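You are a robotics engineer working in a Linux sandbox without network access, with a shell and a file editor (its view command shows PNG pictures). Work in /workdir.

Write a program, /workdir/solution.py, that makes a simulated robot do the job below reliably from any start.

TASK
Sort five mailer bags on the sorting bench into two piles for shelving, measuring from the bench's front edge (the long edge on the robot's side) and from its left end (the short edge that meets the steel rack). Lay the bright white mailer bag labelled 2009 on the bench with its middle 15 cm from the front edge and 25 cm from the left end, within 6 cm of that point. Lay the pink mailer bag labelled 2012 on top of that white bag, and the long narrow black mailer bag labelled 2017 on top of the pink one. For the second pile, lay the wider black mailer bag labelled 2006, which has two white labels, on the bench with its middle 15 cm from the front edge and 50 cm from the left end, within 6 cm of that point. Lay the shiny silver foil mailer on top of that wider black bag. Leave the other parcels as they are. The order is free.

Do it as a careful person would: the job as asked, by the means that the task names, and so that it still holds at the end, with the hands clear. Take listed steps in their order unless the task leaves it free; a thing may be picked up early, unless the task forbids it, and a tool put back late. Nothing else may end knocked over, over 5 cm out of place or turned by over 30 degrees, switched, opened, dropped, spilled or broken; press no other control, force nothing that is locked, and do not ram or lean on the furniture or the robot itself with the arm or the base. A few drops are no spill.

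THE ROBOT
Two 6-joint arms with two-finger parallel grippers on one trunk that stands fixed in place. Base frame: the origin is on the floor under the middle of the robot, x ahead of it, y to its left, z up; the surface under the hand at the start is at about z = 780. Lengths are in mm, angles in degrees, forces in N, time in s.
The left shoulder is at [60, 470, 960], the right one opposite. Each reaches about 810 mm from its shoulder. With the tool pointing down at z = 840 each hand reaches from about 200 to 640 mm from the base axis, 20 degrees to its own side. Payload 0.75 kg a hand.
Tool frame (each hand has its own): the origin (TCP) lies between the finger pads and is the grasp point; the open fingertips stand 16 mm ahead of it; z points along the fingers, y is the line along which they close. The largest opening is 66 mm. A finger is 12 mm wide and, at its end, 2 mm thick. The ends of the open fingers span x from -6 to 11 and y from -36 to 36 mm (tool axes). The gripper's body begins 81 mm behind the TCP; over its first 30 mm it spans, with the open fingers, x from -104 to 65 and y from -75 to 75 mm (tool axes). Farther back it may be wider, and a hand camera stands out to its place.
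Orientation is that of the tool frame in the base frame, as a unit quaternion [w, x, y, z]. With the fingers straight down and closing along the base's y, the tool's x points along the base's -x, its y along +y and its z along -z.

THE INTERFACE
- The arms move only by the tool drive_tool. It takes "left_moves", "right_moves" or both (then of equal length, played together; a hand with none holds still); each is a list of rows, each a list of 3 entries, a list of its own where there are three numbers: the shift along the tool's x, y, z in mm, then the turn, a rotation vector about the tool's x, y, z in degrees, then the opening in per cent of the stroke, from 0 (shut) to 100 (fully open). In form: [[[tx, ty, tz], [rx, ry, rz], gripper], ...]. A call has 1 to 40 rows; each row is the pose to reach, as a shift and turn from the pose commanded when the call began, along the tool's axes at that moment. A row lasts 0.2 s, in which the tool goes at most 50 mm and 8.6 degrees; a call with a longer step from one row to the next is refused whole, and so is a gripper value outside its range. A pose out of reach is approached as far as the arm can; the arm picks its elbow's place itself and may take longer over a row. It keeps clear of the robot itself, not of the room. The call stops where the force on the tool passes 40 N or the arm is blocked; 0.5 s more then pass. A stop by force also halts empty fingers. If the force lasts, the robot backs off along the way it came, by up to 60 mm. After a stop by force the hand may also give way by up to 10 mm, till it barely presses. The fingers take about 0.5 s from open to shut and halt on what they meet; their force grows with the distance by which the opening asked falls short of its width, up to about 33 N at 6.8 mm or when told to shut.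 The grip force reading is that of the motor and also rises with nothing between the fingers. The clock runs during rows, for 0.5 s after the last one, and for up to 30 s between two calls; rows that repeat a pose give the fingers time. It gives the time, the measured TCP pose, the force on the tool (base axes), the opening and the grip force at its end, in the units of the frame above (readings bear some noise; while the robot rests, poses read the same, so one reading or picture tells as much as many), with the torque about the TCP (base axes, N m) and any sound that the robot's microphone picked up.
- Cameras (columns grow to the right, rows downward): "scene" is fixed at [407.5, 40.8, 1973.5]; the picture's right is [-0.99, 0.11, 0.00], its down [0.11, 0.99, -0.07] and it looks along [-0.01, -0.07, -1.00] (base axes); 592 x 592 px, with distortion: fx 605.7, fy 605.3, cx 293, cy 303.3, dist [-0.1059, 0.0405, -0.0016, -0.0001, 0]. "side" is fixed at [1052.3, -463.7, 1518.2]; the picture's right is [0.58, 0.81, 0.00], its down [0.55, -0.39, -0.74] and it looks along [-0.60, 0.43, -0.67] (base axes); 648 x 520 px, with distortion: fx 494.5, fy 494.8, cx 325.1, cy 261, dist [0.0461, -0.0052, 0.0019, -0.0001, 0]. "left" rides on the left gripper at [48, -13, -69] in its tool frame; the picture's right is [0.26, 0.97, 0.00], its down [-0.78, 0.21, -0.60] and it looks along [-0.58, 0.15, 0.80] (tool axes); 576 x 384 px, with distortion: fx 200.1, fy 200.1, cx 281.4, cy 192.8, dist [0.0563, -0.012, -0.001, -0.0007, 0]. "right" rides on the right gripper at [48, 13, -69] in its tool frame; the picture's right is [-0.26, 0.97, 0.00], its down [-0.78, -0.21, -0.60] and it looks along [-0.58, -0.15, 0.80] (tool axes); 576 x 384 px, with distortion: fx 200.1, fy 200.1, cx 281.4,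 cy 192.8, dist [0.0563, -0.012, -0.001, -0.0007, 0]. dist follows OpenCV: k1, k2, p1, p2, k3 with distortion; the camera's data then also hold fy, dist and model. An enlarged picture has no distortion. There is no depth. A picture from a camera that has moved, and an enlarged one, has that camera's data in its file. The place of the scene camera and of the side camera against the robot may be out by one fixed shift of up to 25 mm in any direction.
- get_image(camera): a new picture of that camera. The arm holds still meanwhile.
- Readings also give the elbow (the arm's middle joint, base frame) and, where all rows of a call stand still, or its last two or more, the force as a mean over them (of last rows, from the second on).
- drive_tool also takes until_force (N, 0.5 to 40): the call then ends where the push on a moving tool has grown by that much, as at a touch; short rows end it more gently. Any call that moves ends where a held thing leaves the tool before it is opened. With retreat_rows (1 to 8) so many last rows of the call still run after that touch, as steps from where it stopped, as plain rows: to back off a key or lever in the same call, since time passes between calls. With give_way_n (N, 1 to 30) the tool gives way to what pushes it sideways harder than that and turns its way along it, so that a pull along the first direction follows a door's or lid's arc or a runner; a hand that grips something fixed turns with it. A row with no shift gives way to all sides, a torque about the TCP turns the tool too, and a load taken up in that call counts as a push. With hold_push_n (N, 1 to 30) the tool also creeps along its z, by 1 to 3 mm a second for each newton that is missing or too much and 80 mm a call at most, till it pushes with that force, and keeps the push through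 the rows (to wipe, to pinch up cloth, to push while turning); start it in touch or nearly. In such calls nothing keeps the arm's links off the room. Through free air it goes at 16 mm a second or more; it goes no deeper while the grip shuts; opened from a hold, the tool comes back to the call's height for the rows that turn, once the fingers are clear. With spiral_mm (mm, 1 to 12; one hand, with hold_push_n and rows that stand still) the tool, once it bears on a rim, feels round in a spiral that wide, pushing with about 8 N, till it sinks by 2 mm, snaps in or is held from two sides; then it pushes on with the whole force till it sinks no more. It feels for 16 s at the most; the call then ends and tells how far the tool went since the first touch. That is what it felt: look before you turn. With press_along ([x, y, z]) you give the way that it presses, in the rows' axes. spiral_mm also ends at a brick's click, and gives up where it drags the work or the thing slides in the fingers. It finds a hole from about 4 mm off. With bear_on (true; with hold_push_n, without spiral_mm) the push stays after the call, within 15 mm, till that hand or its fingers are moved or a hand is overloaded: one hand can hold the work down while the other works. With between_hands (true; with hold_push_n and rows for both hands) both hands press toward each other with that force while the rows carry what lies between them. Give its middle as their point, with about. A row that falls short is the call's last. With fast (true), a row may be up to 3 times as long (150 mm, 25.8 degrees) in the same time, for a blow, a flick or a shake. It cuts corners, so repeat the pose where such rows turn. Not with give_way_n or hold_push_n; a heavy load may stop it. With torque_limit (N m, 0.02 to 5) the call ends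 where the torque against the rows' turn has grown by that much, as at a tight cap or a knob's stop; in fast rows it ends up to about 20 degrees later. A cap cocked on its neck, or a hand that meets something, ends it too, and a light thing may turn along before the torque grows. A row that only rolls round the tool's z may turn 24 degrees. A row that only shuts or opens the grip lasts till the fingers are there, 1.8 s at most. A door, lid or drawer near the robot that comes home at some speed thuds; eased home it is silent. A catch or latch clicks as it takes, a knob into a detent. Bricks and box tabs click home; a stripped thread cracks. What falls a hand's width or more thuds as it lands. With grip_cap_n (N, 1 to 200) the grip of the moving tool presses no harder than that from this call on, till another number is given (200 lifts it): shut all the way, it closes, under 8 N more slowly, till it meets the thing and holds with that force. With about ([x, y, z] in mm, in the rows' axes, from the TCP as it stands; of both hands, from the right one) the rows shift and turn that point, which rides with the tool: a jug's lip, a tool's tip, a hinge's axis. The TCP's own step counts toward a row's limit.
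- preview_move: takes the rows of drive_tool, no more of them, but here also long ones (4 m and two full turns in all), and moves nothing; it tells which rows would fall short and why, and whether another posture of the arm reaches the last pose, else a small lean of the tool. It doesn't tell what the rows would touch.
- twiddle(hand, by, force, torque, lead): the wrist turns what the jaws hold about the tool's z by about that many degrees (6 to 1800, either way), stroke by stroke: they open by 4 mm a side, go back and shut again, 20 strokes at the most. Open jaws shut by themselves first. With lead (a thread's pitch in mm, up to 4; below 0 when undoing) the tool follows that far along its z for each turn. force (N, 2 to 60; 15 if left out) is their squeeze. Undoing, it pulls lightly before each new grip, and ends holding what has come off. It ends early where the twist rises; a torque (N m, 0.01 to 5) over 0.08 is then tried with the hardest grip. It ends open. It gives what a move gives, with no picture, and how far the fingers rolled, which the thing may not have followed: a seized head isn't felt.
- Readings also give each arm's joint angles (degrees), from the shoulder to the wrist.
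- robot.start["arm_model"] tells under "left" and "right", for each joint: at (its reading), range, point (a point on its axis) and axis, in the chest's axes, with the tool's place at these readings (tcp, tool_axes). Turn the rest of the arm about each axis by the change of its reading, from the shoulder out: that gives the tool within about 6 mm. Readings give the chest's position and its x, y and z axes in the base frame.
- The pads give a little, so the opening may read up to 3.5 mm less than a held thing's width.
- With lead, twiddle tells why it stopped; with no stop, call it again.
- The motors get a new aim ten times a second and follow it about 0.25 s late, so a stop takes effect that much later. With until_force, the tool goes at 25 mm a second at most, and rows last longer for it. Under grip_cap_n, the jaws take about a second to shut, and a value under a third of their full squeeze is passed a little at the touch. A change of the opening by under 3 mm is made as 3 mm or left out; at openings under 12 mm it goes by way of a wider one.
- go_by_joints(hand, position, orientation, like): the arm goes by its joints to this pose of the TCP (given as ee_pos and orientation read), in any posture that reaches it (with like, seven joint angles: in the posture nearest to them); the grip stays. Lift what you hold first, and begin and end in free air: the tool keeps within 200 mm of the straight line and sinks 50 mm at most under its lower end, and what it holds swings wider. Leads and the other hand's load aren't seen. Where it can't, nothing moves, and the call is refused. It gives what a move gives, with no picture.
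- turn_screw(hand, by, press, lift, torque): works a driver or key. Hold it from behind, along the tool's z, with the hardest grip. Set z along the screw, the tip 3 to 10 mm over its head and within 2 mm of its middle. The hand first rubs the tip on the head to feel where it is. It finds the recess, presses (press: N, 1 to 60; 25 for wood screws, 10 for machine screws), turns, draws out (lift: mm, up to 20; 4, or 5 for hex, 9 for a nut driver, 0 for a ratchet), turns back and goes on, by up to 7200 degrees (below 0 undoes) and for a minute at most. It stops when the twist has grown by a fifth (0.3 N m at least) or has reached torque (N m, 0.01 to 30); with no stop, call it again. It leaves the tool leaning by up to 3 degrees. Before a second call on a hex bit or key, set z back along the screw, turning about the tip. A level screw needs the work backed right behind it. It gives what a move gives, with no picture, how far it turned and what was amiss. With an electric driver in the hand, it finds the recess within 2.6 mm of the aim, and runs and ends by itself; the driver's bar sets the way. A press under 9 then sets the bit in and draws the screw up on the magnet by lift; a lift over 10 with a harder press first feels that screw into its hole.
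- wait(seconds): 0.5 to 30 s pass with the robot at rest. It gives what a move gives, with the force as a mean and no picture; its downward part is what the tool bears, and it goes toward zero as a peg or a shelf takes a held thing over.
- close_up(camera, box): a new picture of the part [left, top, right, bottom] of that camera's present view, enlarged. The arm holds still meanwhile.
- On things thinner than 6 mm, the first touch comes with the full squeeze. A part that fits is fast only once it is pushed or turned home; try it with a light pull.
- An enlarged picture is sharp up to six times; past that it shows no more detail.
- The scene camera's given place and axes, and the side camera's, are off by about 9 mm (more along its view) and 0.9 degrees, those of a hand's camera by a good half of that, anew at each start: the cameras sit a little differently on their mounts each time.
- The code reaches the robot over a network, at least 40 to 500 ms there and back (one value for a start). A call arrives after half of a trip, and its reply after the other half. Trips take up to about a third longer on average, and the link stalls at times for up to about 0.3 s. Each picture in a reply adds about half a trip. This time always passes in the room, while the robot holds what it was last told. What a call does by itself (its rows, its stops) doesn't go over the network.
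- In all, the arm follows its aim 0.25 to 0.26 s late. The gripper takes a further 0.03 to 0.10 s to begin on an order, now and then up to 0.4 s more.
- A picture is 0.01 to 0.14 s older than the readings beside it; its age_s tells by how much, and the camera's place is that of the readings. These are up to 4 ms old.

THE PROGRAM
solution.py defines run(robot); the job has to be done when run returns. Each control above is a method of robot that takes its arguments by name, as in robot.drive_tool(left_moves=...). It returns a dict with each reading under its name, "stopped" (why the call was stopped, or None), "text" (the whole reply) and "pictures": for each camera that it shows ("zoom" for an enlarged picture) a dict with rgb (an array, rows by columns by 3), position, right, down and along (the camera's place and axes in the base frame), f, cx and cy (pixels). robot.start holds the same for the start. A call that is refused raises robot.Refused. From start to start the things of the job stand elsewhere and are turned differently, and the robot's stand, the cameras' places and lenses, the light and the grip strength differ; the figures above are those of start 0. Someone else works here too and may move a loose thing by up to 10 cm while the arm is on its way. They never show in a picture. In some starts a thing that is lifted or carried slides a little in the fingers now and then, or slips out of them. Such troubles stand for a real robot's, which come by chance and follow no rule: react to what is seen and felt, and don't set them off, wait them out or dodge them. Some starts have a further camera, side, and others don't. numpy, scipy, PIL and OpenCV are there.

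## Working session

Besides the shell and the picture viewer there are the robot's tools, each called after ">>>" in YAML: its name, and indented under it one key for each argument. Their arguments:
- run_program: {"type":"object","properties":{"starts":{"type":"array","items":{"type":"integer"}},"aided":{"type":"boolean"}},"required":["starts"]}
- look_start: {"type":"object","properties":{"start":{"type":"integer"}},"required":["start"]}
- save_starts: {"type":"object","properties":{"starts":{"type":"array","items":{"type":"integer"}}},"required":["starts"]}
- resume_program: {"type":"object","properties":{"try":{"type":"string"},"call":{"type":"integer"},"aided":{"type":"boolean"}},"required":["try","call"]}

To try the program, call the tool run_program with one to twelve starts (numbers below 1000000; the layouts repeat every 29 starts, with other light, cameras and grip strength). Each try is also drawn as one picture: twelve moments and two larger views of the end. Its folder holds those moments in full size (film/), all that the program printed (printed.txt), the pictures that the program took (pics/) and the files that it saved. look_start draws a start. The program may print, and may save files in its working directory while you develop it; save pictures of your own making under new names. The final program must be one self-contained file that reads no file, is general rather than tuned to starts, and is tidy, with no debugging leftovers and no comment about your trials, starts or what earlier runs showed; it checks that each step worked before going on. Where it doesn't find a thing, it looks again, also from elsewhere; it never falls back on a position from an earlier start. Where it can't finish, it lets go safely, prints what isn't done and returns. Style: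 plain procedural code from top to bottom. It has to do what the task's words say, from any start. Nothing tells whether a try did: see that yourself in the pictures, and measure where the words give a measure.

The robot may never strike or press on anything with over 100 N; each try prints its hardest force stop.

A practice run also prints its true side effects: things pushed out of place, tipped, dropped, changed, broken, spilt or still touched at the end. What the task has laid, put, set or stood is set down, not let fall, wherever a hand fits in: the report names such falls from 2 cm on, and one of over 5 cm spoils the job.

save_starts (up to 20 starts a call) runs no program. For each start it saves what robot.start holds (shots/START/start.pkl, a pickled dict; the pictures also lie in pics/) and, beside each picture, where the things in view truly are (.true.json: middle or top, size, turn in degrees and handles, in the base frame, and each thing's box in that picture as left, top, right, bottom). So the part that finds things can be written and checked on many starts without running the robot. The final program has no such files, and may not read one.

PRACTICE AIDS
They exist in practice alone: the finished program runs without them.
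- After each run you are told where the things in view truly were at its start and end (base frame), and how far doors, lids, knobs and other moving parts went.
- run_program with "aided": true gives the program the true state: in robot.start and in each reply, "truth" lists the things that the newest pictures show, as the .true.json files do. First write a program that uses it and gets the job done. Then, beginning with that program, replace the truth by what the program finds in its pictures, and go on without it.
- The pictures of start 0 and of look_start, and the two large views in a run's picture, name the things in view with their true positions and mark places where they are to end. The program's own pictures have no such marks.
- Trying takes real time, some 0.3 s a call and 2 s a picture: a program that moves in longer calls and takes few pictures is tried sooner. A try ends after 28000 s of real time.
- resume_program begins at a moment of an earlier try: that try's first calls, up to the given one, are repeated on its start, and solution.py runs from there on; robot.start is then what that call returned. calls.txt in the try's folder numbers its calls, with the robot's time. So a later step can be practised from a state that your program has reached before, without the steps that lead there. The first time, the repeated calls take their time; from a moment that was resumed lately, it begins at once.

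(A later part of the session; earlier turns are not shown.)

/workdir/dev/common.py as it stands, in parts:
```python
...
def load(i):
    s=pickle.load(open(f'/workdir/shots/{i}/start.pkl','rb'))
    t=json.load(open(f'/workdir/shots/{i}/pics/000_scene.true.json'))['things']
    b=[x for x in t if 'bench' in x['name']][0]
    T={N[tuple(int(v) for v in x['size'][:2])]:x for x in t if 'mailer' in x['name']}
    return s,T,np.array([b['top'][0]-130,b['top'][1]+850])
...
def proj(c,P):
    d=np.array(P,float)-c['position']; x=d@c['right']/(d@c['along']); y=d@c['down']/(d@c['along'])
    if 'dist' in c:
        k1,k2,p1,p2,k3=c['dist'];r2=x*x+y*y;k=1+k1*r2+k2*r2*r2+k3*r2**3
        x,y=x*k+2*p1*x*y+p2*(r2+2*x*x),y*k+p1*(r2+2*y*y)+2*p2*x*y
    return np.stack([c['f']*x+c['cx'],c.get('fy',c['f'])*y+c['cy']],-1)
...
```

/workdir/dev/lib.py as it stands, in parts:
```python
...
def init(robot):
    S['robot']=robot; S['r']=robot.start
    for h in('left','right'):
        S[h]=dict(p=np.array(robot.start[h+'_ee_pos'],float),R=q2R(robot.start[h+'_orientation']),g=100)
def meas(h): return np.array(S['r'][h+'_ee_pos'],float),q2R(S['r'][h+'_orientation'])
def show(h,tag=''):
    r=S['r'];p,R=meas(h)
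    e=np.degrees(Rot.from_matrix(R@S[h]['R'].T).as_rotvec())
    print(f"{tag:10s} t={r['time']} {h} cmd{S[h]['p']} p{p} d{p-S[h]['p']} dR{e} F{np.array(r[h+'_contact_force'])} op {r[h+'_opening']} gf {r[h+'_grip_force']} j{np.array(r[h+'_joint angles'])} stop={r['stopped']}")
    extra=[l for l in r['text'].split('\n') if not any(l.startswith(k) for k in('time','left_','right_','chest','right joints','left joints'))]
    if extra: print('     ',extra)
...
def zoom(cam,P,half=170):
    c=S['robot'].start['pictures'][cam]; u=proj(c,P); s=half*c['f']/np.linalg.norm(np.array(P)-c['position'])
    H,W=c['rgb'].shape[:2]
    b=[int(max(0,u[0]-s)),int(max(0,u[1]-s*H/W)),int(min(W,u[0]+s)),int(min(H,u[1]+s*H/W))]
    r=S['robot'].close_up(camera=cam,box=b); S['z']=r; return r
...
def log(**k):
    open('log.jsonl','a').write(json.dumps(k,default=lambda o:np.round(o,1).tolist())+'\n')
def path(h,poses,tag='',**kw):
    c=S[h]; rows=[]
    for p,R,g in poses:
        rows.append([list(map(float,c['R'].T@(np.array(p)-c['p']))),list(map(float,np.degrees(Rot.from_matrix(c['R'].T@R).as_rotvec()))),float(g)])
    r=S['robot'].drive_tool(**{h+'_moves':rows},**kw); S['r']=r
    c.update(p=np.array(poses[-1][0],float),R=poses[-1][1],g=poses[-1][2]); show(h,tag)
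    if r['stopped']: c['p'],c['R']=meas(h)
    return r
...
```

View /workdir/dev/m.png

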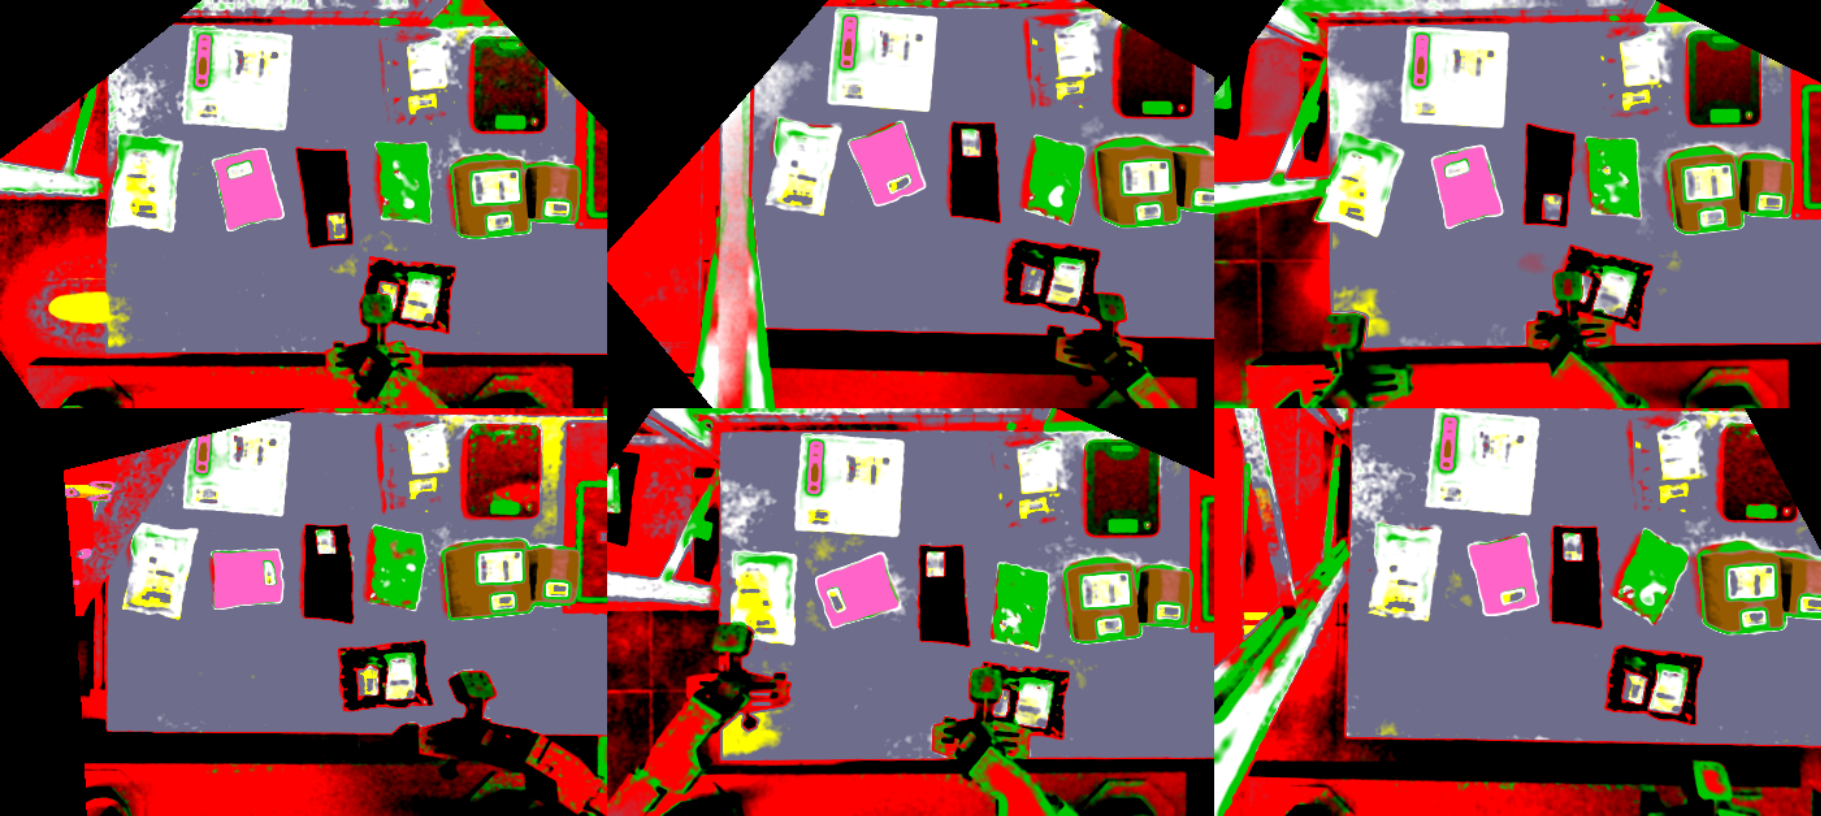

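```bash
cd /workdir; cat > dev/main.py <<'E'
"""Sort five mailer bags on the bench into two piles.

The scene camera finds the bench's edges and the bags. Each bag is pinched at
its middle from above, carried and set down, and a new picture after every move
decides what comes next. Lengths are in mm, angles in degrees.
"""
import cv2
import numpy as np
from scipy.spatial.transform import Rotation

# ---------------------------------------------------------------- the job

BENCH_Z = 780.0
BENCH_DEPTH = 750.0
SEAM = 16.0                       # height of a lying bag's outline over what bears it

# Outline and thickness of each bag, and what it is to lie on: another bag, or
# a point on the bench (from the front edge, from the left end).
BAGS = {
    "white": dict(size=(212, 152), thick=42, on=(150, 250), title="white bag 2009"),
    "pink": dict(size=(165, 132), thick=33, on="white", title="pink bag 2012"),
    "long": dict(size=(230, 108), thick=38, on="pink", title="long black bag 2017"),
    "wide": dict(size=(202, 162), thick=34, on=(150, 500), title="wide black bag 2006"),
    "foil": dict(size=(190, 118), thick=30, on="wide", title="foil mailer"),
}

# How much a cell of each colour speaks for a bag's lying there.
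LOOKS = {
    "white": dict(white=1.0, label=1.0, foil=0.2, other=0.1, bench=-1.0, black=-0.5, pink=-0.5, card=-1.0),
    "pink": dict(white=0.0, label=0.0, foil=0.0, other=-0.2, bench=-1.0, black=-0.5, pink=1.0, card=-1.0),
    "long": dict(white=-0.1, label=-0.1, foil=-0.1, other=0.1, bench=-1.0, black=1.0, pink=-0.7, card=-1.0),
    "wide": dict(white=0.5, label=0.5, foil=0.1, other=0.4, bench=-1.0, black=1.0, pink=-0.7, card=-1.0),
    "foil": dict(white=0.2, label=0.1, foil=1.0, other=0.2, bench=-1.0, black=-0.5, pink=-0.7, card=-1.0),
}
COLOUR = {"white": "white", "pink": "pink", "long": "black", "wide": "black", "foil": "foil"}

MOST_MOVES = 22

# ---------------------------------------------------------------- the robot

SHOULDER = {"left": np.array([60.0, 470.0, 960.0]), "right": np.array([60.0, -470.0, 960.0])}
PARK = {"left": np.array([250.0, 640.0, 1020.0]), "right": np.array([250.0, -640.0, 1020.0])}
UPPER_ARM, FOREARM, HAND, FINGERTIP = 306.0, 300.0, 200.0, 16.0
STRETCH = 586.0                   # farthest comfortable place of the wrist from the shoulder
EASY_REACH, FAR_REACH = 640.0, 715.0
DOWN = np.diag([-1.0, 1.0, -1.0])
UP = np.array([0.0, 0.0, 1.0])
BODY = np.array([[x, y, z] for z in (-81.0, -125.0)
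                 for x, y in ((-104, -35), (-104, 35), (-35, -75), (-35, 75), (65, -75), (65, 75))])

# Top views cover this grid of base frame points.
CELL = 3.0
GRID = np.stack(np.meshgrid(np.arange(60, 1000, CELL), np.arange(-700, 700, CELL), indexing="ij"), -1)


# ---------------------------------------------------------------- geometry

def ramp(value, low, high):
    return np.clip((value - low) / (high - low), 0.0, 1.0)


def unit(angle):
    return np.array([np.cos(np.radians(angle)), np.sin(np.radians(angle))])


def fold(angle):
    """The angle between two lines, from -90 to 90."""
    return (angle + 90.0) % 180.0 - 90.0


def turn(axis, angle):
    return Rotation.from_euler(axis, angle, degrees=True).as_matrix()


def tool_axes(yaw, lean=0.0):
    """Fingers down, leaning out toward yaw, and closing level across it."""
    return turn("z", yaw) @ turn("y", -lean) @ DOWN


def heading(hand, xy):
    return np.degrees(np.arctan2(xy[1] - SHOULDER[hand][1], xy[0] - SHOULDER[hand][0]))


def reach(hand, xy):
    return np.linalg.norm(xy - SHOULDER[hand][:2], axis=-1)


def comfortable(hand, position, axes):
    """Whether the arm takes this pose without stretching out or straightening its wrist."""
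    wrist = position - HAND * axes[:, 2] - SHOULDER[hand]
    span = np.linalg.norm(wrist)
    if not 200.0 < span < STRETCH:
        return False
    rise = np.degrees(np.arcsin(wrist[2] / span))
    bend = np.degrees(np.arccos((FOREARM ** 2 + span ** 2 - UPPER_ARM ** 2) / (2 * FOREARM * span)))
    forearm = np.append(unit(np.degrees(np.arctan2(wrist[1], wrist[0]))) * unit(rise - bend)[0], unit(rise - bend)[1])
    return forearm @ axes[:, 2] < np.cos(np.radians(18.0))


def inside(points, middle, angle, size):
    """How deep points lie within a rectangle (below 0: outside it)."""
    offset = points - middle
    return np.minimum(size[0] / 2 - np.abs(offset @ unit(angle)), size[1] / 2 - np.abs(offset @ unit(angle + 90)))


def footprint(job, name, points=GRID):
    bag = job["bags"][name]
    return inside(points, bag["at"], bag["angle"], BAGS[name]["size"])


def on_bench(job, points):
    """Distance of points from the bench's front edge and from its left end."""
    offset = points - job["corner"]
    return offset @ unit(job["angle"]), offset @ unit(job["angle"] - 90)


# ---------------------------------------------------------------- moving

def measured(job, hand):
    w, x, y, z = job["reading"][hand + "_orientation"]
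    return np.array(job["reading"][hand + "_ee_pos"], float), Rotation.from_quat([x, y, z, w]).as_matrix()


def glide(start, end, step=40.0, swing=7.0):
    """Poses (position, axes, opening) that lead from start to end, easing in and out."""
    spin = Rotation.from_matrix(start[1].T @ end[1]).as_rotvec()
    rows = max(np.linalg.norm(end[0] - start[0]) / step, np.degrees(np.linalg.norm(spin)) / swing)
    count = int(np.ceil(rows + 1.0))
    weights = np.ones(count)
    weights[[0, -1]] = 0.5
    return [(start[0] + (end[0] - start[0]) * part, start[1] @ Rotation.from_rotvec(spin * part).as_matrix(), end[2])
            for part in np.cumsum(weights) / weights.sum()]


def drive(job, hand, poses):
    """Play poses on one hand. Gives why it was stopped, or None."""
    for first in range(0, len(poses), 40):
        part = poses[first:first + 40]
        origin, axes, _ = job["aim"][hand]
        rows = [[(axes.T @ (position - origin)).tolist(),
                 Rotation.from_matrix(axes.T @ goal).as_rotvec(degrees=True).tolist(), float(opening)]
                for position, goal, opening in part]
        job["reading"] = job["robot"].drive_tool(**{hand + "_moves": rows})
        job["aim"][hand] = part[-1]
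        if job["reading"]["stopped"]:
            job["aim"][hand] = (*measured(job, hand), part[-1][2])
            return job["reading"]["stopped"]
    return None


def go(job, hand, *stations, step=40.0):
    poses = [job["aim"][hand]]
    for station in stations:
        poses += glide(poses[-1], station, step)
    return drive(job, hand, poses[1:])


def park(job, hand):
    """Rise, open the fingers and take the hand out of the cameras' way."""
    home = (PARK[hand], tool_axes(heading(hand, PARK[hand])), 100)
    for _ in range(3):
        position, axes, opening = job["aim"][hand]
        stations = [home]
        if position[2] < 960:
            inward = min(1.0, 500.0 / reach(hand, position[:2]))
            xy = SHOULDER[hand][:2] + (position[:2] - SHOULDER[hand][:2]) * inward
            stations.insert(0, (np.append(xy, 985.0), axes, opening))
        if not go(job, hand, *stations, step=48.0):
            break
    x, y, z, w = Rotation.from_matrix(home[1]).as_quat()
    try:
        job["reading"] = job["robot"].go_by_joints(hand=hand, position=home[0].tolist(), orientation=[w, x, y, z],
                                                   like=list(job["reading"][hand + "_joint angles"]))
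        job["aim"][hand] = home
    except job["robot"].Refused:
        job["aim"][hand] = (*measured(job, hand), 100)


# ---------------------------------------------------------------- pictures

def project(camera, points):
    offset = np.asarray(points, float) - camera["position"]
    depth = np.maximum(offset @ camera["along"], 1.0)
    x, y = offset @ camera["right"] / depth, offset @ camera["down"] / depth
    if "dist" in camera:
        k1, k2, p1, p2, k3 = camera["dist"]
        r2 = np.minimum(x * x + y * y, 3.2)
        k = 1 + k1 * r2 + k2 * r2 ** 2 + k3 * r2 ** 3
        x, y = x * k + 2 * p1 * x * y + p2 * (r2 + 2 * x * x), y * k + p1 * (r2 + 2 * y * y) + 2 * p2 * x * y
    return np.stack([camera["f"] * x + camera["cx"], camera.get("fy", camera["f"]) * y + camera["cy"]], -1)


def along_sight(camera, points, z):
    """Where the lines of sight through these points meet the level z."""
    eye = np.asarray(camera["position"], float)
    return eye[:2] + (points[..., :2] - eye[:2]) * (z - eye[2]) / np.minimum(points[..., 2:] - eye[2], -1.0)


def top_view(camera, z, grid=GRID):
    """The picture laid out on the level z, and which cells it shows."""
    pixel = project(camera, np.dstack([grid, np.full(grid.shape[:2], z)])).astype(np.float32)
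    height, width = camera["rgb"].shape[:2]
    seen = (pixel > 1).all(-1) & (pixel[..., 0] < width - 2) & (pixel[..., 1] < height - 2)
    rgb = cv2.GaussianBlur(camera["rgb"].astype(np.float32), (0, 0), 0.6)
    return cv2.remap(rgb, pixel[..., 0], pixel[..., 1], cv2.INTER_LINEAR, borderMode=cv2.BORDER_REPLICATE), seen


def blur(image, mm):
    return cv2.GaussianBlur(image.astype(np.float32), (0, 0), mm / CELL)


def sample(image, points):
    cell = ((points - GRID[0, 0]) / CELL).astype(np.float32)
    return cv2.remap(image.astype(np.float32), cell[..., 1], cell[..., 0], cv2.INTER_LINEAR)


def take_picture(job, name):
    camera = dict(job["robot"].get_image(camera=name)["pictures"][name])
    camera["position"] = np.asarray(camera["position"], float) + job["shift"].get(name, 0.0)
    return camera


def behind_arms(job, camera):
    """The cells of a top view that the arms hide."""
    hidden = np.zeros(GRID.shape[:2], np.uint8)
    ball = np.vstack([np.eye(3), -np.eye(3), np.array(np.meshgrid(*[[-0.6, 0.6]] * 3)).reshape(3, -1).T])
    for hand in SHOULDER:
        position, axes = measured(job, hand)
        elbow, wrist = np.array(job["reading"][hand + "_elbow"], float), position - HAND * axes[:, 2]
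        body = position + BODY @ axes.T
        tips = position + np.array([[0, -36, FINGERTIP], [0, 36, FINGERTIP]]) @ axes.T
        for ends, radius in ((body, 12), (np.vstack([body[2:], tips]), 12), ([position - 100 * axes[:, 2], wrist], 55),
                             ([wrist, elbow], 55), ([elbow, SHOULDER[hand]], 70)):
            points = (np.array(ends)[:, None] + radius * ball).reshape(-1, 3)
            cells = (along_sight(camera, points, BENCH_Z + SEAM) - GRID[0, 0]) / CELL
            cv2.fillConvexPoly(hidden, cv2.convexHull(np.clip(cells[:, ::-1], -5000, 5000).astype(np.int32)), 1)
    return hidden > 0


def find_bench(camera):
    """The bench's front left corner, the direction of its depth, and how clear the edges are."""
    rgb, seen = top_view(camera, BENCH_Z)
    light = np.log(rgb.mean(-1) + 4)
    middle = seen & (np.abs(GRID[..., 0] - 520) < 220) & (np.abs(GRID[..., 1]) < 280)
    if not middle.any():
        return None, None, 0.0
    light -= np.percentile(light[middle], 60)

    def best_edge(origin, inward, along, offsets, span):
        points = origin + offsets[:, None, None] * inward + span[None, :, None] * along
        within, beyond = sample(light, points + 4 * inward), sample(light, points - 4 * inward)
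        step = 0.7 * ramp(np.abs(within - beyond), 0, 0.25) + 0.3 * ramp(within - beyond, 0, 0.8)
        like_bench = ramp(np.maximum(np.abs(sample(light, points + 15 * inward)), np.abs(within)), 0.6, 0.3)
        score = (step * like_bench * np.where(within > beyond, 1.0, 0.5) * (sample(seen, points) > 0.99)).mean(1)
        score = np.convolve(score, np.hanning(7) / 3, "same")
        return score.max(), offsets[score.argmax()]

    front_score, front, angle = max(
        (*best_edge(np.zeros(2), unit(a), unit(a + 90), np.arange(100.0, 400), np.arange(-450.0, 300, 6)), a)
        for a in np.arange(-12, 12.1, 0.5))
    end_score, end = max(
        best_edge(front * unit(angle), unit(angle + a - 90), unit(angle + a), np.arange(-650.0, -150),
                  np.arange(10.0, BENCH_DEPTH - 40, 6)) for a in (-1.0, -0.5, 0.0, 0.5, 1.0))
    return front * unit(angle) + end * unit(angle - 90), angle, min(front_score, end_score)


def colours(job, camera, hidden):
    """For each colour, how far each cell of the top view has it, judged against the bare bench."""
    rgb, seen = top_view(camera, BENCH_Z + SEAM)
    seen &= ~hidden
    logs = np.log(rgb + 4)
    tone = np.dstack([logs.mean(-1), logs[..., 0] - logs[..., 1], logs[..., :2].mean(-1) - logs[..., 2]])
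    rough = np.sqrt(blur((tone[..., 0] - blur(tone[..., 0], 6)) ** 2, 8))
    grain = np.sqrt(blur((tone[..., 0] - blur(tone[..., 0], 3)) ** 2, 4))
    depth, across = on_bench(job, GRID)
    bench = seen & (depth > 10) & (depth < BENCH_DEPTH - 30) & (across > 10)
    plain = bench & (rough <= np.percentile(rough[bench], 45))

    smooth = blur(tone, 4)
    x, y = (GRID[..., 0] - 550) / 400, GRID[..., 1] / 600
    terms = np.dstack([np.ones_like(x), x, y, x * x, x * y, y * y])
    bare = np.median(smooth[plain], 0)
    for tolerance in (0.3, 0.15, 0.1, 0.07):
        error = np.abs(smooth - bare)
        good = plain & (error[..., 0] < tolerance) & (error[..., 1:].max(-1) < 0.03)
        rows = terms[good]
        bare = terms @ np.linalg.solve(rows.T @ rows + np.diag([1e-6] + [20.0] * 5), rows.T @ smooth[good])

    tone -= bare
    light, red, yellow = blur(tone[..., 0], 2), blur(tone[..., 1], 3), blur(tone[..., 2], 3)
    dusky = ramp(blur(tone[..., 0], 8), 0.02, -0.12)
    tests = {
        "black": ramp(light, -0.95, -1.35),
        "card": np.maximum(ramp(yellow - red, 0.08, 0.16) * ramp(red, 0.12, 0.2), ramp(red, 0.5, 0.6)),
        "pink": ramp(red, 0.10, 0.18),
        "foil": ramp(yellow, 0.035, 0.06) * np.maximum(dusky, ramp(yellow, 0.07, 0.1)) * ramp(rough, 0.03, 0.06),
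        "white": ramp(yellow, 0.015, 0.035) * ramp(light, -0.45, -0.25)
        * np.maximum(ramp(light, 0.0, 0.1), ramp(rough, 0.015, 0.035)),
        "label": ramp(light, 0.08, 0.16) * np.maximum(ramp(light, 0.15, 0.25), ramp(rough, 0.015, 0.035)),
        "bench": ramp(light, -0.7, -0.4) * ramp(np.abs(yellow), 0.06, 0.04) * ramp(grain, 0.08, 0.04),
        "other": 1.0,
    }
    rest, shares = seen.astype(np.float32), {}
    for colour, test in tests.items():
        shares[colour] = rest * test
        rest = rest - shares[colour]
    return shares


def match(image, angle, size, rim=0.0):
    """For each cell, the sum of image over a rectangle around it (or its rim), per rectangle's area."""
    half = int(np.hypot(*size) / 2 / CELL + 1.5 * rim / CELL) + 2
    cells = np.stack(np.meshgrid(*[np.arange(-half, half + 1) * CELL] * 2, indexing="ij"), -1)
    depth = inside(cells, np.zeros(2), angle, size)
    shape = ramp(depth, -5, -9) * ramp(depth, -rim - 4, -rim) if rim else ramp(depth, -4, 4)
    total = cv2.filter2D(image.astype(np.float32), -1, shape.astype(np.float32), borderType=cv2.BORDER_CONSTANT)
    return total * CELL ** 2 / (size[0] * size[1])


def bearing_height(job, name, xy):
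    """The height over the bench of what bears a bag whose middle is at xy."""
    lower = job["order"][:job["order"].index(name)]
    return max([0.0] + [(job["bags"][other]["level"] + BAGS[other]["thick"]) * ramp(footprint(job, other, xy), -25, 25)
                        for other in lower if other in job["bags"]])


def fit_bag(job, camera, shares, name, free):
    """The outline that fits best in the top view: its middle and angle, its score, and the share of it seen."""
    known = job["bags"].get(name)
    level = known["level"] if known else 0.0
    eye = camera["position"][2] - BENCH_Z - SEAM
    size = np.array(BAGS[name]["size"]) * eye / (eye - level)
    depth, across = on_bench(job, GRID)
    beside = (depth < -5) | (across < -5)
    support = sum(weight * shares[colour] for colour, weight in LOOKS[name].items()) * free
    support[beside] = np.minimum(support[beside], 0.0) - 0.2
    spill = shares[COLOUR[name]] * free * ~beside
    nearest = np.minimum(*[reach(hand, GRID) for hand in SHOULDER])
    prior = -ramp(nearest, 760, 860) - ramp(np.minimum(depth, across), 20, 0)
    if known:
        expected = along_sight(camera, np.append(known["at"], BENCH_Z + SEAM + level), BENCH_Z + SEAM)
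        away = np.linalg.norm(GRID - expected, axis=-1)
        prior = prior - 0.04 * ramp(away, 0, 60) - 0.15 * ramp(away, 60, 400)

    def attempt(angle):
        score = blur(match(support, angle, size) - 1.2 * match(spill, angle, size, 22.0), 4)
        bias = -0.02 * ramp(abs(fold(angle - known["angle"])), 0, 30) if known else 0.0
        cell = np.unravel_index((score + prior).argmax(), score.shape)
        return score[cell] + prior[cell] + bias, angle, cell, score[cell]

    coarse = max(attempt(angle) for angle in range(-90, 90, 12))[1]
    _, angle, cell, score = max(attempt(coarse + change) for change in (-8, -4, 0, 4, 8))
    outline = inside(GRID, GRID[cell], angle, size)
    shown = (sum(shares.values()) * free)[outline > 0].mean()
    return dict(middle=GRID[cell], angle=float(angle), score=float(score), shown=float(shown), outline=outline)


def survey(job, camera, names=None):
    """Bring the bags' places up to date from a picture. Gives the bags that it does not bear out."""
    shares = colours(job, camera, behind_arms(job, camera))
    free = np.ones(GRID.shape[:2], np.float32)
    fits, doubtful = {}, []
    for name in reversed(job["order"]):
        fit = fit_bag(job, camera, shares, name, free)
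        if fit["score"] > 0.4 * fit["shown"] - (0.15 if name in job["bags"] else -0.05):
            fits[name] = fit
            free = free * ramp(fit["outline"], -2, -6)
        else:
            doubtful.append(name)
    for name in job["order"]:
        if name in fits and name in (names or BAGS):
            seen_at = np.append(fits[name]["middle"], BENCH_Z + SEAM)
            level = job["bags"].get(name, {}).get("level", 0.0)
            for _ in range(4):
                level = bearing_height(job, name, along_sight(camera, seen_at, BENCH_Z + SEAM + level))
            job["bags"][name] = dict(at=along_sight(camera, seen_at, BENCH_Z + SEAM + level), level=level,
                                     angle=fits[name]["angle"], score=fits[name]["score"], shown=fits[name]["shown"])
    if names is None:
        job["clutter"] = blur((1.0 - shares["bench"]) * free, 6) > 0.6
    return doubtful


# ---------------------------------------------------------------- camera to hand

def fingertip_offset(job, hand, spot):
    """Show the fingers to the scene camera, open and shut. Gives their true place less the place seen."""
    axes = tool_axes(job["angle"], 58.0)
    position = np.append(spot, BENCH_Z + 110.0)
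    if go(job, hand, (position + 90 * UP, tool_axes(job["angle"], 30.0), 100), (position, axes, 100)):
        return None
    scene = job["robot"].start["pictures"]["scene"]
    corners = project(scene, position + np.array([[x, y, 0.0] for x in (-90, 90) for y in (-90, 90)]))
    height, width = scene["rgb"].shape[:2]
    box = np.clip([*corners.min(0), *corners.max(0)], 0, [width, height] * 2).astype(int).tolist()
    views = []
    for opening in (100, 0):
        drive(job, hand, [(position, axes, opening)] * 3)
        views.append(job["robot"].close_up(camera="scene", box=box)["pictures"]["zoom"])
    position, axes = measured(job, hand)
    tip = position + FINGERTIP * axes[:, 2]

    grid = tip[:2] + np.stack(np.meshgrid(*[np.arange(-80.0, 80.0)] * 2, indexing="ij"), -1)
    (wide, seen), (shut, _) = [top_view(view, tip[2], grid) for view in views]
    darker = cv2.GaussianBlur(np.log(wide.mean(-1) + 4) - np.log(shut.mean(-1) + 4), (0, 0), 0.8) > 0.35
    count, labels, stats, _ = cv2.connectedComponentsWithStats((darker & seen).astype(np.uint8))
    if count < 2 or stats[1:, cv2.CC_STAT_AREA].max() < 150:
        return None
    fingers = grid[labels == 1 + stats[1:, cv2.CC_STAT_AREA].argmax()]
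    forward = tip[:2] - along_sight(scene, tip - 30 * axes[:, 2], tip[2])
    ahead = fingers @ forward / np.linalg.norm(forward)
    offset = tip[:2] - fingers[ahead > ahead.max() - 4].mean(0)
    return offset if np.linalg.norm(offset) < 70 else None


def calibrate(job):
    """Correct the scene camera's place by where it sees the fingertips."""
    depth, across = on_bench(job, GRID)
    taken = job["clutter"] | (depth < 0) | (across < 0)
    for name in job["bags"]:
        taken |= footprint(job, name) > 0
    room = cv2.distanceTransform((~taken).astype(np.uint8), cv2.DIST_L2, 3) * CELL
    offsets = []
    for hand in SHOULDER:
        aside = np.abs(GRID[..., 1] - SHOULDER[hand][1])
        merit = np.minimum(room, 110) - np.abs(GRID[..., 0] - 430) * 0.3 - np.abs(aside - 400) * 0.3
        offset = fingertip_offset(job, hand, GRID[np.unravel_index(merit.argmax(), merit.shape)])
        park(job, hand)
        if offset is not None:
            offsets.append(offset)
    if offsets:
        job["shift"]["scene"] = np.append(np.mean(offsets, 0), 0.0)
        job["corner"] = job["corner"] + job["shift"]["scene"][:2]
        for bag in job["bags"].values():
            bag["at"] = bag["at"] + job["shift"]["scene"][:2]
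    return offsets


# ---------------------------------------------------------------- moving a bag

def sag(hand, xy):
    """How far the soft arm stays under its aim when it lifts a bag."""
    return np.interp(reach(hand, xy), (360, 690), (15, 45))


def plan_move(job, hand, name, goal, angle, level):
    """Choose the pinch point, the hand's yaw and lean, and the turn on the way. None if out of reach."""
    bag = job["bags"][name]
    inward = -unit(heading(hand, bag["at"]))
    wish = fold(angle - bag["angle"])
    options = []
    for lean in range(0, 46, 3):
        for yaw in heading(hand, bag["at"]) + np.arange(-60, 61, 10):
            for spin in {wish, wish - 180 * np.sign(wish), 0.7 * wish, 0.4 * wish, 0.0}:
                twist = abs(yaw + spin - heading(hand, goal))
                if twist < 130:
                    cost = lean + 0.4 * abs(fold(wish - spin)) + 0.05 * abs(spin) + 0.04 * twist
                    options.append((cost + 0.08 * abs(yaw - heading(hand, bag["at"])), lean, yaw, spin))
    best = None
    for cost, lean, yaw, spin in sorted(options):
        if best and cost >= best["cost"]:
            break
        axes = tool_axes(yaw, lean)
        for pull in (0, 12, 25, 45, 70, 90):
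            pinch = bag["at"] + pull * inward
            # The gripper's body has to stay clear of the rack at the bench's left end.
            depth, across = on_bench(job, pinch + (BODY @ axes.T)[:, :2])
            if depth.max() > 280:
                pinch = pinch + max(0.0, 12.0 - across.min()) * unit(job["angle"] - 90)
            off_middle = np.linalg.norm(pinch - bag["at"])
            place = goal + turn("z", spin)[:2, :2] @ (pinch - bag["at"])
            if (footprint(job, name, pinch) > 20
                    and comfortable(hand, np.append(pinch, BENCH_Z + bag["level"] + 8), axes)
                    and comfortable(hand, np.append(place, BENCH_Z + level + 25), tool_axes(yaw + spin, lean))
                    and comfortable(hand, np.append(place, BENCH_Z + level + 90), tool_axes(yaw + spin, lean))):
                cost += 0.7 * off_middle + 1.5 * max(0, lean - 33)
                if not best or cost < best["cost"]:
                    best = dict(cost=cost, pinch=pinch, place=place, yaw=yaw, lean=lean, spin=spin)
                break
    return best


def within_reach(hand, position, axes):
    """The position, drawn toward the shoulder as far as the arm needs."""
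    wrist = position - HAND * axes[:, 2] - SHOULDER[hand]
    most = np.sqrt(max(STRETCH ** 2 - wrist[2] ** 2, 0.0))
    return position - np.append(wrist[:2], 0.0) * max(0.0, 1.0 - most / np.linalg.norm(wrist[:2]))


def height_on_the_way(job, name, start, end):
    """The top of the highest other bag that this one passes over."""
    highest = 0.0
    for other, bag in job["bags"].items():
        outline = GRID[footprint(job, other) > 8][::5]
        for part in np.linspace(0, 1, 9):
            middle = start[0] + (end[0] - start[0]) * part
            if other != name and (inside(outline, middle, start[1] + (end[1] - start[1]) * part,
                                         BAGS[name]["size"]) > 0).any():
                highest = max(highest, bag["level"] + BAGS[other]["thick"] + 6)
    return highest


def move_bag(job, hand, name, goal, angle, level):
    """Pinch a bag, carry it to goal and set it down on what stands level high there. True if it was set down."""
    plan = plan_move(job, hand, name, goal, angle, level)
    if plan is None:
        return False

    # Stop short of the bag, where the camera still sees it, and look once more.
    bag = job["bags"][name]
    short = plan["pinch"] - 150 * unit(heading(hand, plan["pinch"]))
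    short = short + unit(heading(hand, short)) * max(0.0, 230 - reach(hand, short))
    high = max([other["level"] for other in job["bags"].values()]) + 50
    watch = np.append(short, BENCH_Z + high + 95)
    if go(job, hand, (watch, tool_axes(plan["yaw"], plan["lean"] / 2), 100), step=48.0):
        return False
    survey(job, take_picture(job, "scene"), [name])
    if np.linalg.norm(job["bags"][name]["at"] - bag["at"]) > 20:
        return False
    job["bags"][name] = bag

    # Press the open fingers into the bag's middle.
    axes = tool_axes(plan["yaw"], plan["lean"])
    tip = FINGERTIP * -axes[2, 2]
    sink = np.interp(reach(hand, plan["pinch"]), (330, 560), (5, 10))
    pressed = np.append(plan["pinch"], BENCH_Z + tip + 0.8 * bag["level"] - sink)
    above = np.append(plan["pinch"], BENCH_Z + tip + bag["level"] + 85)
    above = (within_reach(hand, above, axes), axes, 100)
    stop = drive(job, hand, glide(job["aim"][hand], above) + [above] + glide(above, (pressed, axes, 100), 20.0))
    if stop and measured(job, hand)[0][2] > pressed[2] + 25:
        return False

    # Shut, lift, carry and lower in one go, before the film creeps out of the fingers.
    pressed = job["aim"][hand][0]
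    end_axes = tool_axes(plan["yaw"] + plan["spin"], plan["lean"])
    over = height_on_the_way(job, name, (bag["at"], bag["angle"]), (goal, bag["angle"] + plan["spin"]))
    carry = BENCH_Z + tip + (over + 38 if over else 22)
    lifted = (within_reach(hand, np.append(plan["pinch"], carry + sag(hand, plan["pinch"])), axes), axes, 0)
    arrived = (within_reach(hand, np.append(plan["place"], carry + sag(hand, plan["place"])), end_axes), end_axes, 0)
    lowered = (np.append(plan["place"], BENCH_Z + tip + level + 6), end_axes, 0)
    poses = [(pressed + 0.3 * (row % 2) * UP, axes, 0) for row in range(3)]
    poses += glide(poses[-1], lifted) + glide(lifted, arrived) + glide(arrived, lowered, 30.0)
    stop = drive(job, hand, poses)
    held = not stop and job["reading"][hand + "_opening"] > 0.1

    # What is known of the bag now; the next picture will tell more.
    job["order"] = [other for other in job["order"] if other != name] + [name]
    job["bags"][name] = dict(at=goal if held else measured(job, hand)[0][:2], level=level if held else 0.0,
                             angle=bag["angle"] + plan["spin"])
    job["set_down"][name] = held

    position, axes, _ = job["aim"][hand]
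    poses = [(position + 0.3 * (row % 2) * UP, axes, 60) for row in range(3)]
    drive(job, hand, poses + glide(poses[-1], (position - 40 * axes[:, 2] + 45 * UP, axes, 60), 25.0))
    return held


# ---------------------------------------------------------------- what to do next

def destination(job, name):
    """Where a bag is to lie: its middle, its angle and the height of what bears it."""
    base = BAGS[name]["on"]
    if base in BAGS:
        below = job["bags"][base]
        return below["at"], below["angle"], below["level"] + BAGS[base]["thick"]
    square = job["angle"] + 90 * np.round((job["bags"][name]["angle"] - job["angle"]) / 90)
    return job["corner"] + base[0] * unit(job["angle"]) + base[1] * unit(job["angle"] - 90), square, 0.0


def overlap(job, name, middle, angle, other):
    """The area in mm2 that a bag lying at middle shares with another bag."""
    shared = (inside(GRID, middle, angle, BAGS[name]["size"]) > 5) & (footprint(job, other) > 5)
    return shared.sum() * CELL ** 2


def lying_on(job, name):
    """The bags that lie on this one, the topmost last."""
    bag = job["bags"][name]
    later = job["order"][job["order"].index(name) + 1:]
    return [other for other in later if other in job["bags"] and overlap(job, name, bag["at"], bag["angle"], other) > 1500]


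def under(name):
    """The bags that belong under this one."""
    base = BAGS[name]["on"]
    return under(base) + [base] if base in BAGS else []


def in_place(job, name):
    base = BAGS[name]["on"]
    if not job["set_down"].get(name) or any(other not in job["bags"] for other in under(name) + [name]):
        return False
    if base in BAGS and name not in lying_on(job, base):
        return False
    settled = bool(lying_on(job, name)) or job["tries"][name] >= 3
    return np.linalg.norm(job["bags"][name]["at"] - destination(job, name)[0]) < (45 if settled else 28)


def free_spot(job, name, hand, next_hand):
    """A bare place on the bench for a bag that hand brings and next_hand fetches."""
    bag = job["bags"][name]
    depth, across = on_bench(job, GRID)
    taken = job["clutter"] | (depth < 0) | (across < 30)
    wanted = np.zeros_like(taken)
    for other in job["bags"]:
        if other != name:
            taken |= footprint(job, other) > 0
        if BAGS[other]["on"] not in BAGS and not in_place(job, other):
            wanted |= inside(GRID, *destination(job, other)[:2], BAGS[other]["size"]) > 0
    options = []
    for angle in (bag["angle"], job["angle"], job["angle"] + 90):
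        size = np.array(BAGS[name]["size"]) + 30.0
        cost = (3000 * match(taken, angle, size) + job["keep_clear"] * match(wanted, angle, size)
                + 0.5 * abs(fold(angle - bag["angle"])) + 0.1 * np.linalg.norm(GRID - bag["at"], axis=-1)
                + np.maximum(reach(hand, GRID) - 600, 0) + np.maximum(reach(next_hand, GRID) - 590, 0)
                + 5 * np.maximum(np.maximum(reach(hand, GRID), reach(next_hand, GRID)) - 690, 0)
                + 5 * np.maximum(np.maximum(300 - reach(hand, GRID), 300 - reach(next_hand, GRID)), 0))
        cell = np.unravel_index(cost.argmin(), cost.shape)
        options.append((cost[cell], angle, cell))
    _, angle, cell = min(options)
    return GRID[cell], angle, 0.0


def next_move(job, name):
    """The move (hand, bag, middle, angle, level) that brings this bag nearer to its place."""
    goal, angle, level = destination(job, name)
    in_the_way = lying_on(job, name) + [other for other in job["order"] if other in job["bags"]
                                        and other not in under(name) + [name]
                                        and overlap(job, name, goal, angle, other) > 300]
    if in_the_way:
        name = max(in_the_way, key=job["order"].index)
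        while lying_on(job, name):
            name = lying_on(job, name)[-1]
    at = job["bags"][name]["at"]
    fetcher = min(SHOULDER, key=lambda hand: reach(hand, at))
    if in_the_way:
        job["keep_clear"] = 3000
        return (fetcher, name, *free_spot(job, name, fetcher, fetcher))
    layers = [hand for hand in SHOULDER if reach(hand, goal) < EASY_REACH] or list(SHOULDER)
    layer = min(layers, key=lambda hand: max(reach(hand, at), reach(hand, goal)))
    if reach(layer, at) < FAR_REACH:
        return layer, name, goal, angle, level
    job["keep_clear"] = 0
    return (fetcher, name, *free_spot(job, name, fetcher, layer))


def run(robot):
    job = dict(robot=robot, reading=robot.start, aim={}, shift={}, bags={}, set_down={},
               order=["long", "wide", "foil", "white", "pink"][::-1], tries=dict.fromkeys(BAGS, 0))
    for hand in SHOULDER:
        job["aim"][hand] = (*measured(job, hand), 100)
    for hand in SHOULDER:
        park(job, hand)

    camera = take_picture(job, "scene")
    job["corner"], job["angle"], clear = find_bench(camera)
    survey(job, camera)
    calibrate(job)

    for _ in range(MOST_MOVES):
        doubtful = survey(job, take_picture(job, "scene"))
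        pending = [name for name in BAGS if not in_place(job, name)]
        if not pending:
            print("Both piles are laid.")
            return
        hand, name, goal, angle, level = next_move(job, pending[0])
        job["tries"][name] += name == pending[0]
        move_bag(job, hand, name, goal, angle, level)
        park(job, hand)
    print("Not done:", pending)
E
cat > dev/tv.py <<'E'
import sys,time; sys.path.insert(0,'/workdir/dev')
from common import load,np
import main as M
DIM={'white':83,'pink':103,'long':0,'wide':87,'foil':0}
for i in range(int(sys.argv[1]),int(sys.argv[2])):
    s,T,c0=load(i); c=s['pictures'][sys.argv[3] if len(sys.argv)>3 else 'scene']; t0=time.time()
    job=dict(reading=s,bags={},order=["long", "wide", "foil", "white", "pink"][::-1])
    job['corner'],job['angle'],q=M.find_bench(c); t1=time.time()
    d=M.survey(job,c)
    sh=np.median([b['at']-T[n]['centre'][:2] for n,b in job['bags'].items()],0)
    o=f"{i:2d} q{q:.2f} c{(job['corner']-c0-sh).round()} "
    for n in M.BAGS:
        if n in job['bags']:
            b=job['bags'][n]; e=b['at']-T[n]['centre'][:2]-sh
            o+=f"{n[:2]} {e[0]:3.0f},{e[1]:3.0f} {M.fold(b['angle']-T[n]['yaw']-DIM[n]):3.0f} {b['score']:.2f}/{b['shown']:.1f}|"
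        else: o+=f'{n} MISSING |'
    print(o,f'{time.time()-t1:.1f}')
E
python3 dev/tv.py 0 20 > /tmp/a & python3 dev/tv.py 20 40 > /tmp/b; wait; cat /tmp/a /tmp/b
```

```text
 0 q0.69 c[-3. -3.] wh  -0,  3  -3 0.76/1.0|pi   0,  6   1 0.76/1.0|lo  -4, -3   1 0.79/1.0|wide MISSING |fo   2, -4  -4 0.77/1.0| 2.9
 1 q0.77 c[-13. -12.] wh -12, -1   1 0.74/1.0|pi  -2,  1   1 0.74/1.0|lo   2,  2   5 0.79/1.0|wide MISSING |fo   2, -9  -2 0.72/0.9| 2.5
 2 q0.37 c[-2.  6.] wh   0,  7  -2 0.69/1.0|pi   0,  7   1 0.76/1.0|lo  -6, -1   1 0.77/1.0|wi 470,-230 -89 0.65/1.0|fo  -5,  0  -4 0.73/1.0| 2.5
 3 q0.34 c[ 11. -10.] wh   6,  2  -3 0.63/1.0|pi  -2, -3   0 0.74/1.0|lo   0,  5   2 0.78/1.0|wi 444,-238  -5 0.64/0.9|fo  -7,  0  -4 0.73/1.0| 2.5
 4 q0.62 c[8. 6.] wh   3,  0  -3 0.71/1.0|pi   0,  2   1 0.76/1.0|lo  -3,  6   2 0.78/1.0|wi 397,-232  -1 0.39/0.7|fo -10, -1  -3 0.70/1.0| 2.4
 5 q0.63 c[-2. -6.] wh  -1,  0   0 0.70/1.0|pi  -3,  0   3 0.73/1.0|lo   3,  4   2 0.76/1.0|wi 450,-224   6 0.47/1.0|fo   0, -7  -2 0.70/1.0| 2.4
 6 q0.72 c[ 4. -1.] wh   0,  2   0 0.73/1.0|pi  -2,  2   2 0.73/1.0|lo  -0, -2   2 0.79/1.0|wide MISSING |fo   6, -2   0 0.75/1.0| 2.4
 7 q0.55 c[ 1. -4.] wh   0, -0  -2 0.69/1.0|pi  -3,  4   2 0.72/1.0|lo   5,  8   2 0.79/1.0|wi 476,-220 -85 0.58/0.8|fo  -1,  0  -1 0.77/1.0| 2.4
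 8 q0.59 c[ 1. -1.] wh   2,  3  -4 0.72/1.0|pi   2,  5   2 0.77/1.0|lo  -4, -3   2 0.76/1.0|wide MISSING |fo  -2, -4  -2 0.77/1.0| 3.1
 9 q0.72 c[17. -3.] wh   4, -2  -2 0.71/1.0|pi  -1, -2   1 0.73/1.0|lo   3,  4   2 0.79/1.0|wi   0,  7  -5 0.35/0.5|fo  -1,  0  -1 0.71/0.9| 3.1
10 q0.78 c[ -0. -23.] wh  -5, -6   1 0.63/1.0|pi  -1, -0   1 0.65/1.0|lo   4,  6   2 0.75/1.0|wide MISSING |fo   1,  0  -2 0.67/1.0| 1.9
11 q0.72 c[ 2. -6.] wh  -1,  1   0 0.66/1.0|pi   3,  4   3 0.70/1.0|lo  -2, -1   3 0.81/1.0|wi   0,  0  -5 0.48/0.8|fo   2, -3  -2 0.75/1.0| 1.9
12 q0.72 c[-1. -1.] wh   2,  6   0 0.65/1.0|pi   0,  7   1 0.71/1.0|lo  -3,  0   2 0.82/1.0|wi 446,-233   3 0.53/1.0|fo  -1, -1  -2 0.74/1.0| 1.9
13 q0.49 c[22.  8.] wh  18,  2  -3 0.66/1.0|pi   8,  0   0 0.75/1.0|lo   0, -3  -1 0.80/1.0|wi  -6,  5  -5 0.44/0.7|fo  -3, -3  -6 0.71/1.0| 1.9
14 q0.52 c[ 3. -2.] wh   4,  0  -4 0.63/1.0|pi  -4, -0   0 0.73/1.0|lo   2,  8   0 0.78/1.0|wide MISSING |fo  -2, -0  -2 0.72/1.0| 1.9
15 q0.63 c[ 4. 13.] wh   2,  8  -3 0.73/1.0|pi   0,  8   1 0.74/1.0|lo  -9, -0   0 0.81/1.0|wi 443,-235 -89 0.59/1.0|fo -13,  0  -6 0.79/1.0| 1.9
16 q0.62 c[5. 4.] wh   8,  3  -3 0.68/1.0|pi   6,  0   1 0.73/1.0|lo   0, -7   2 0.81/1.0|wi  -4,  0  -5 0.50/0.8|fo   0, -7  -3 0.69/1.0| 2.5
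17 q0.53 c[ 6. -6.] wh   3,  4  -2 0.63/1.0|pi   4,  3   1 0.75/1.0|lo  -3, -2   3 0.77/1.0|wi   0,  0  -5 0.62/1.0|fo   0, -2  -2 0.68/1.0| 2.5
18 q0.57 c[ 4. -4.] wh   0,  0  -3 0.78/1.0|pi   1,  0   1 0.78/1.0|lo   0,  0   2 0.80/1.0|wi 471,-243 -89 0.68/1.0|fo  -4,-10  -4 0.79/1.0| 2.5
19 q0.55 c[  3. -11.] wh   1,  3  -3 0.62/1.0|pi  -2,  2   0 0.73/1.0|lo  -4, -1   2 0.79/1.0|wi   0,  0  -1 0.68/1.0|fo   3, -2  -2 0.68/1.0| 2.5
20 q0.68 c[12. -1.] wh  10,  1  -5 0.68/1.0|pi   3,  0   1 0.70/1.0|lo  -1, -2   1 0.75/1.0|wi   0,  2  -3 0.39/0.7|fo   0, -4  -3 0.73/1.0| 2.5
21 q0.74 c[-2.  5.] wh   0, 11  -1 0.74/1.0|pi   2,  4   1 0.79/1.0|lo  -1, -5   3 0.80/1.0|wi  -1,  0  -6 0.61/1.0|fo   4,  0  -4 0.73/1.0| 2.2
22 q0.51 c[-10. -13.] wh  -8, -2   1 0.74/1.0|pi  -4,  2   1 0.73/1.0|lo   4,  2   4 0.77/1.0|wide MISSING |fo   4, -4  -1 0.73/1.0| 2.4
23 q0.77 c[1. 5.] wh   6,  9  -3 0.67/1.0|pi   0, -1   2 0.77/1.0|lo   6,  6   2 0.79/1.0|wi  -3,  0  -5 0.40/0.6|fo   0, -8  -2 0.74/1.0| 2.5
24 q0.58 c[ 2. -9.] wh  -2, -2  -2 0.68/1.0|pi   0,  4   1 0.75/1.0|lo  -6,  0   4 0.75/1.0|wi 474,-277 -82 0.66/1.0|fo   1,  2  -3 0.70/1.0| 2.5
25 q0.65 c[-6. -1.] wh   0,  1  -2 0.72/1.0|pi   0,  3   1 0.74/1.0|lo  -1,  0   0 0.79/1.0|wi 458,-228 -85 0.70/1.0|fo  -7, -8  -2 0.70/1.0| 2.5
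26 q0.72 c[2. 6.] wh   4,  4  -2 0.78/1.0|pi   0,  2   1 0.78/1.0|lo  -0, -2   2 0.79/1.0|wide MISSING |fo  -4,-10  -3 0.76/1.0| 2.5
27 q0.66 c[-15. -10.] wh  -9,  0   1 0.67/1.0|pi  -5,  0   1 0.76/1.0|lo   0,  0   2 0.76/1.0|wi 459,-237 -85 0.65/1.0|fo   3, -9  -2 0.73/1.0| 2.5
28 q0.49 c[ 10. -12.] wh   0, -8  -3 0.64/1.0|pi   0, -7   0 0.70/1.0|lo   0,  4   2 0.78/1.0|wi   0,  9  -5 0.61/1.0|fo  -5,  0  -5 0.71/1.0| 2.5
29 q0.54 c[11.  4.] wh  10,  0  -3 0.68/1.0|pi   8,  3   1 0.73/1.0|lo   0, -1   1 0.78/1.0|wi  -2,  6  -5 0.62/1.0|fo   0, -1  -4 0.65/1.0| 2.5
30 q0.72 c[-7. -9.] wh  -6,  0   1 0.75/1.0|pi  -0, -0   1 0.76/1.0|lo   2,  1   1 0.80/1.0|wide MISSING |fo   0, -7  -2 0.78/1.0| 2.5
31 q0.48 c[-12.  11.] wh  -3, 14  -2 0.71/1.0|pi   0, 11   1 0.78/1.0|lo  -6,  0   1 0.81/1.0|wi 488,-238 -85 0.71/1.0|fo   1, -5  -4 0.78/1.0| 2.4
32 q0.54 c[3. 3.] wh   3,  8  -3 0.69/1.0|pi  -2,  0   0 0.78/1.0|lo   0,  5   2 0.81/1.0|wi 447,-232   3 0.51/1.0|fo  -1, -3  -4 0.75/1.0| 2.4
33 q0.52 c[10. -2.] wh   6, -2  -3 0.66/1.0|pi   0,  0   1 0.72/1.0|lo   0,  1   2 0.74/1.0|wi  -8,  0  -5 0.47/1.0|fo  -7, -3  -3 0.65/1.0| 2.4
34 q0.62 c[ 8. -4.] wh   2,  0  -4 0.64/1.0|pi  -6,  1  -1 0.71/1.0|lo   0,  7   2 0.74/1.0|wi 456,-221   6 0.65/1.0|fo  -6, -1  -2 0.64/1.0| 2.4
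35 q0.79 c[ 3. -6.] wh   1,  1   0 0.68/1.0|pi  -5,  4   2 0.71/1.0|lo  -6, -0   2 0.78/1.0|wi 454,-222 -85 0.56/1.0|fo   0,  0   0 0.76/1.0| 2.8
36 q0.47 c[-6. -0.] wh   0,  0  -2 0.61/0.8|pi  -6,  1   2 0.75/1.0|lo   2,  2   2 0.79/1.0|wi 479,-235 -89 0.68/1.0|fo  -1, -6  -1 0.75/1.0| 2.4
37 q0.68 c[-0.  2.] wh   3,  3  -4 0.75/1.0|pi   3,  5   2 0.78/1.0|lo  -3, -3   2 0.79/1.0|wi  -3,  0  -3 0.61/1.0|fo   0, -1  -2 0.76/1.0| 3.0
38 q0.76 c[ 4. 13.] wh   8,  6  -2 0.68/1.0|pi   0,  0   1 0.78/1.0|lo   1,  3   2 0.78/1.0|wi -11,  0  -5 0.61/1.0|fo  -3, -4  -5 0.70/1.0| 3.0
39 q0.69 c[-2. -6.] wh   0,  0   1 0.67/1.0|pi   1,  0   1 0.72/1.0|lo   3,  3   2 0.77/1.0|wi  -6, -6  -1 0.44/0.7|fo   0, -8  -2 0.70/1.0| 3.0
```

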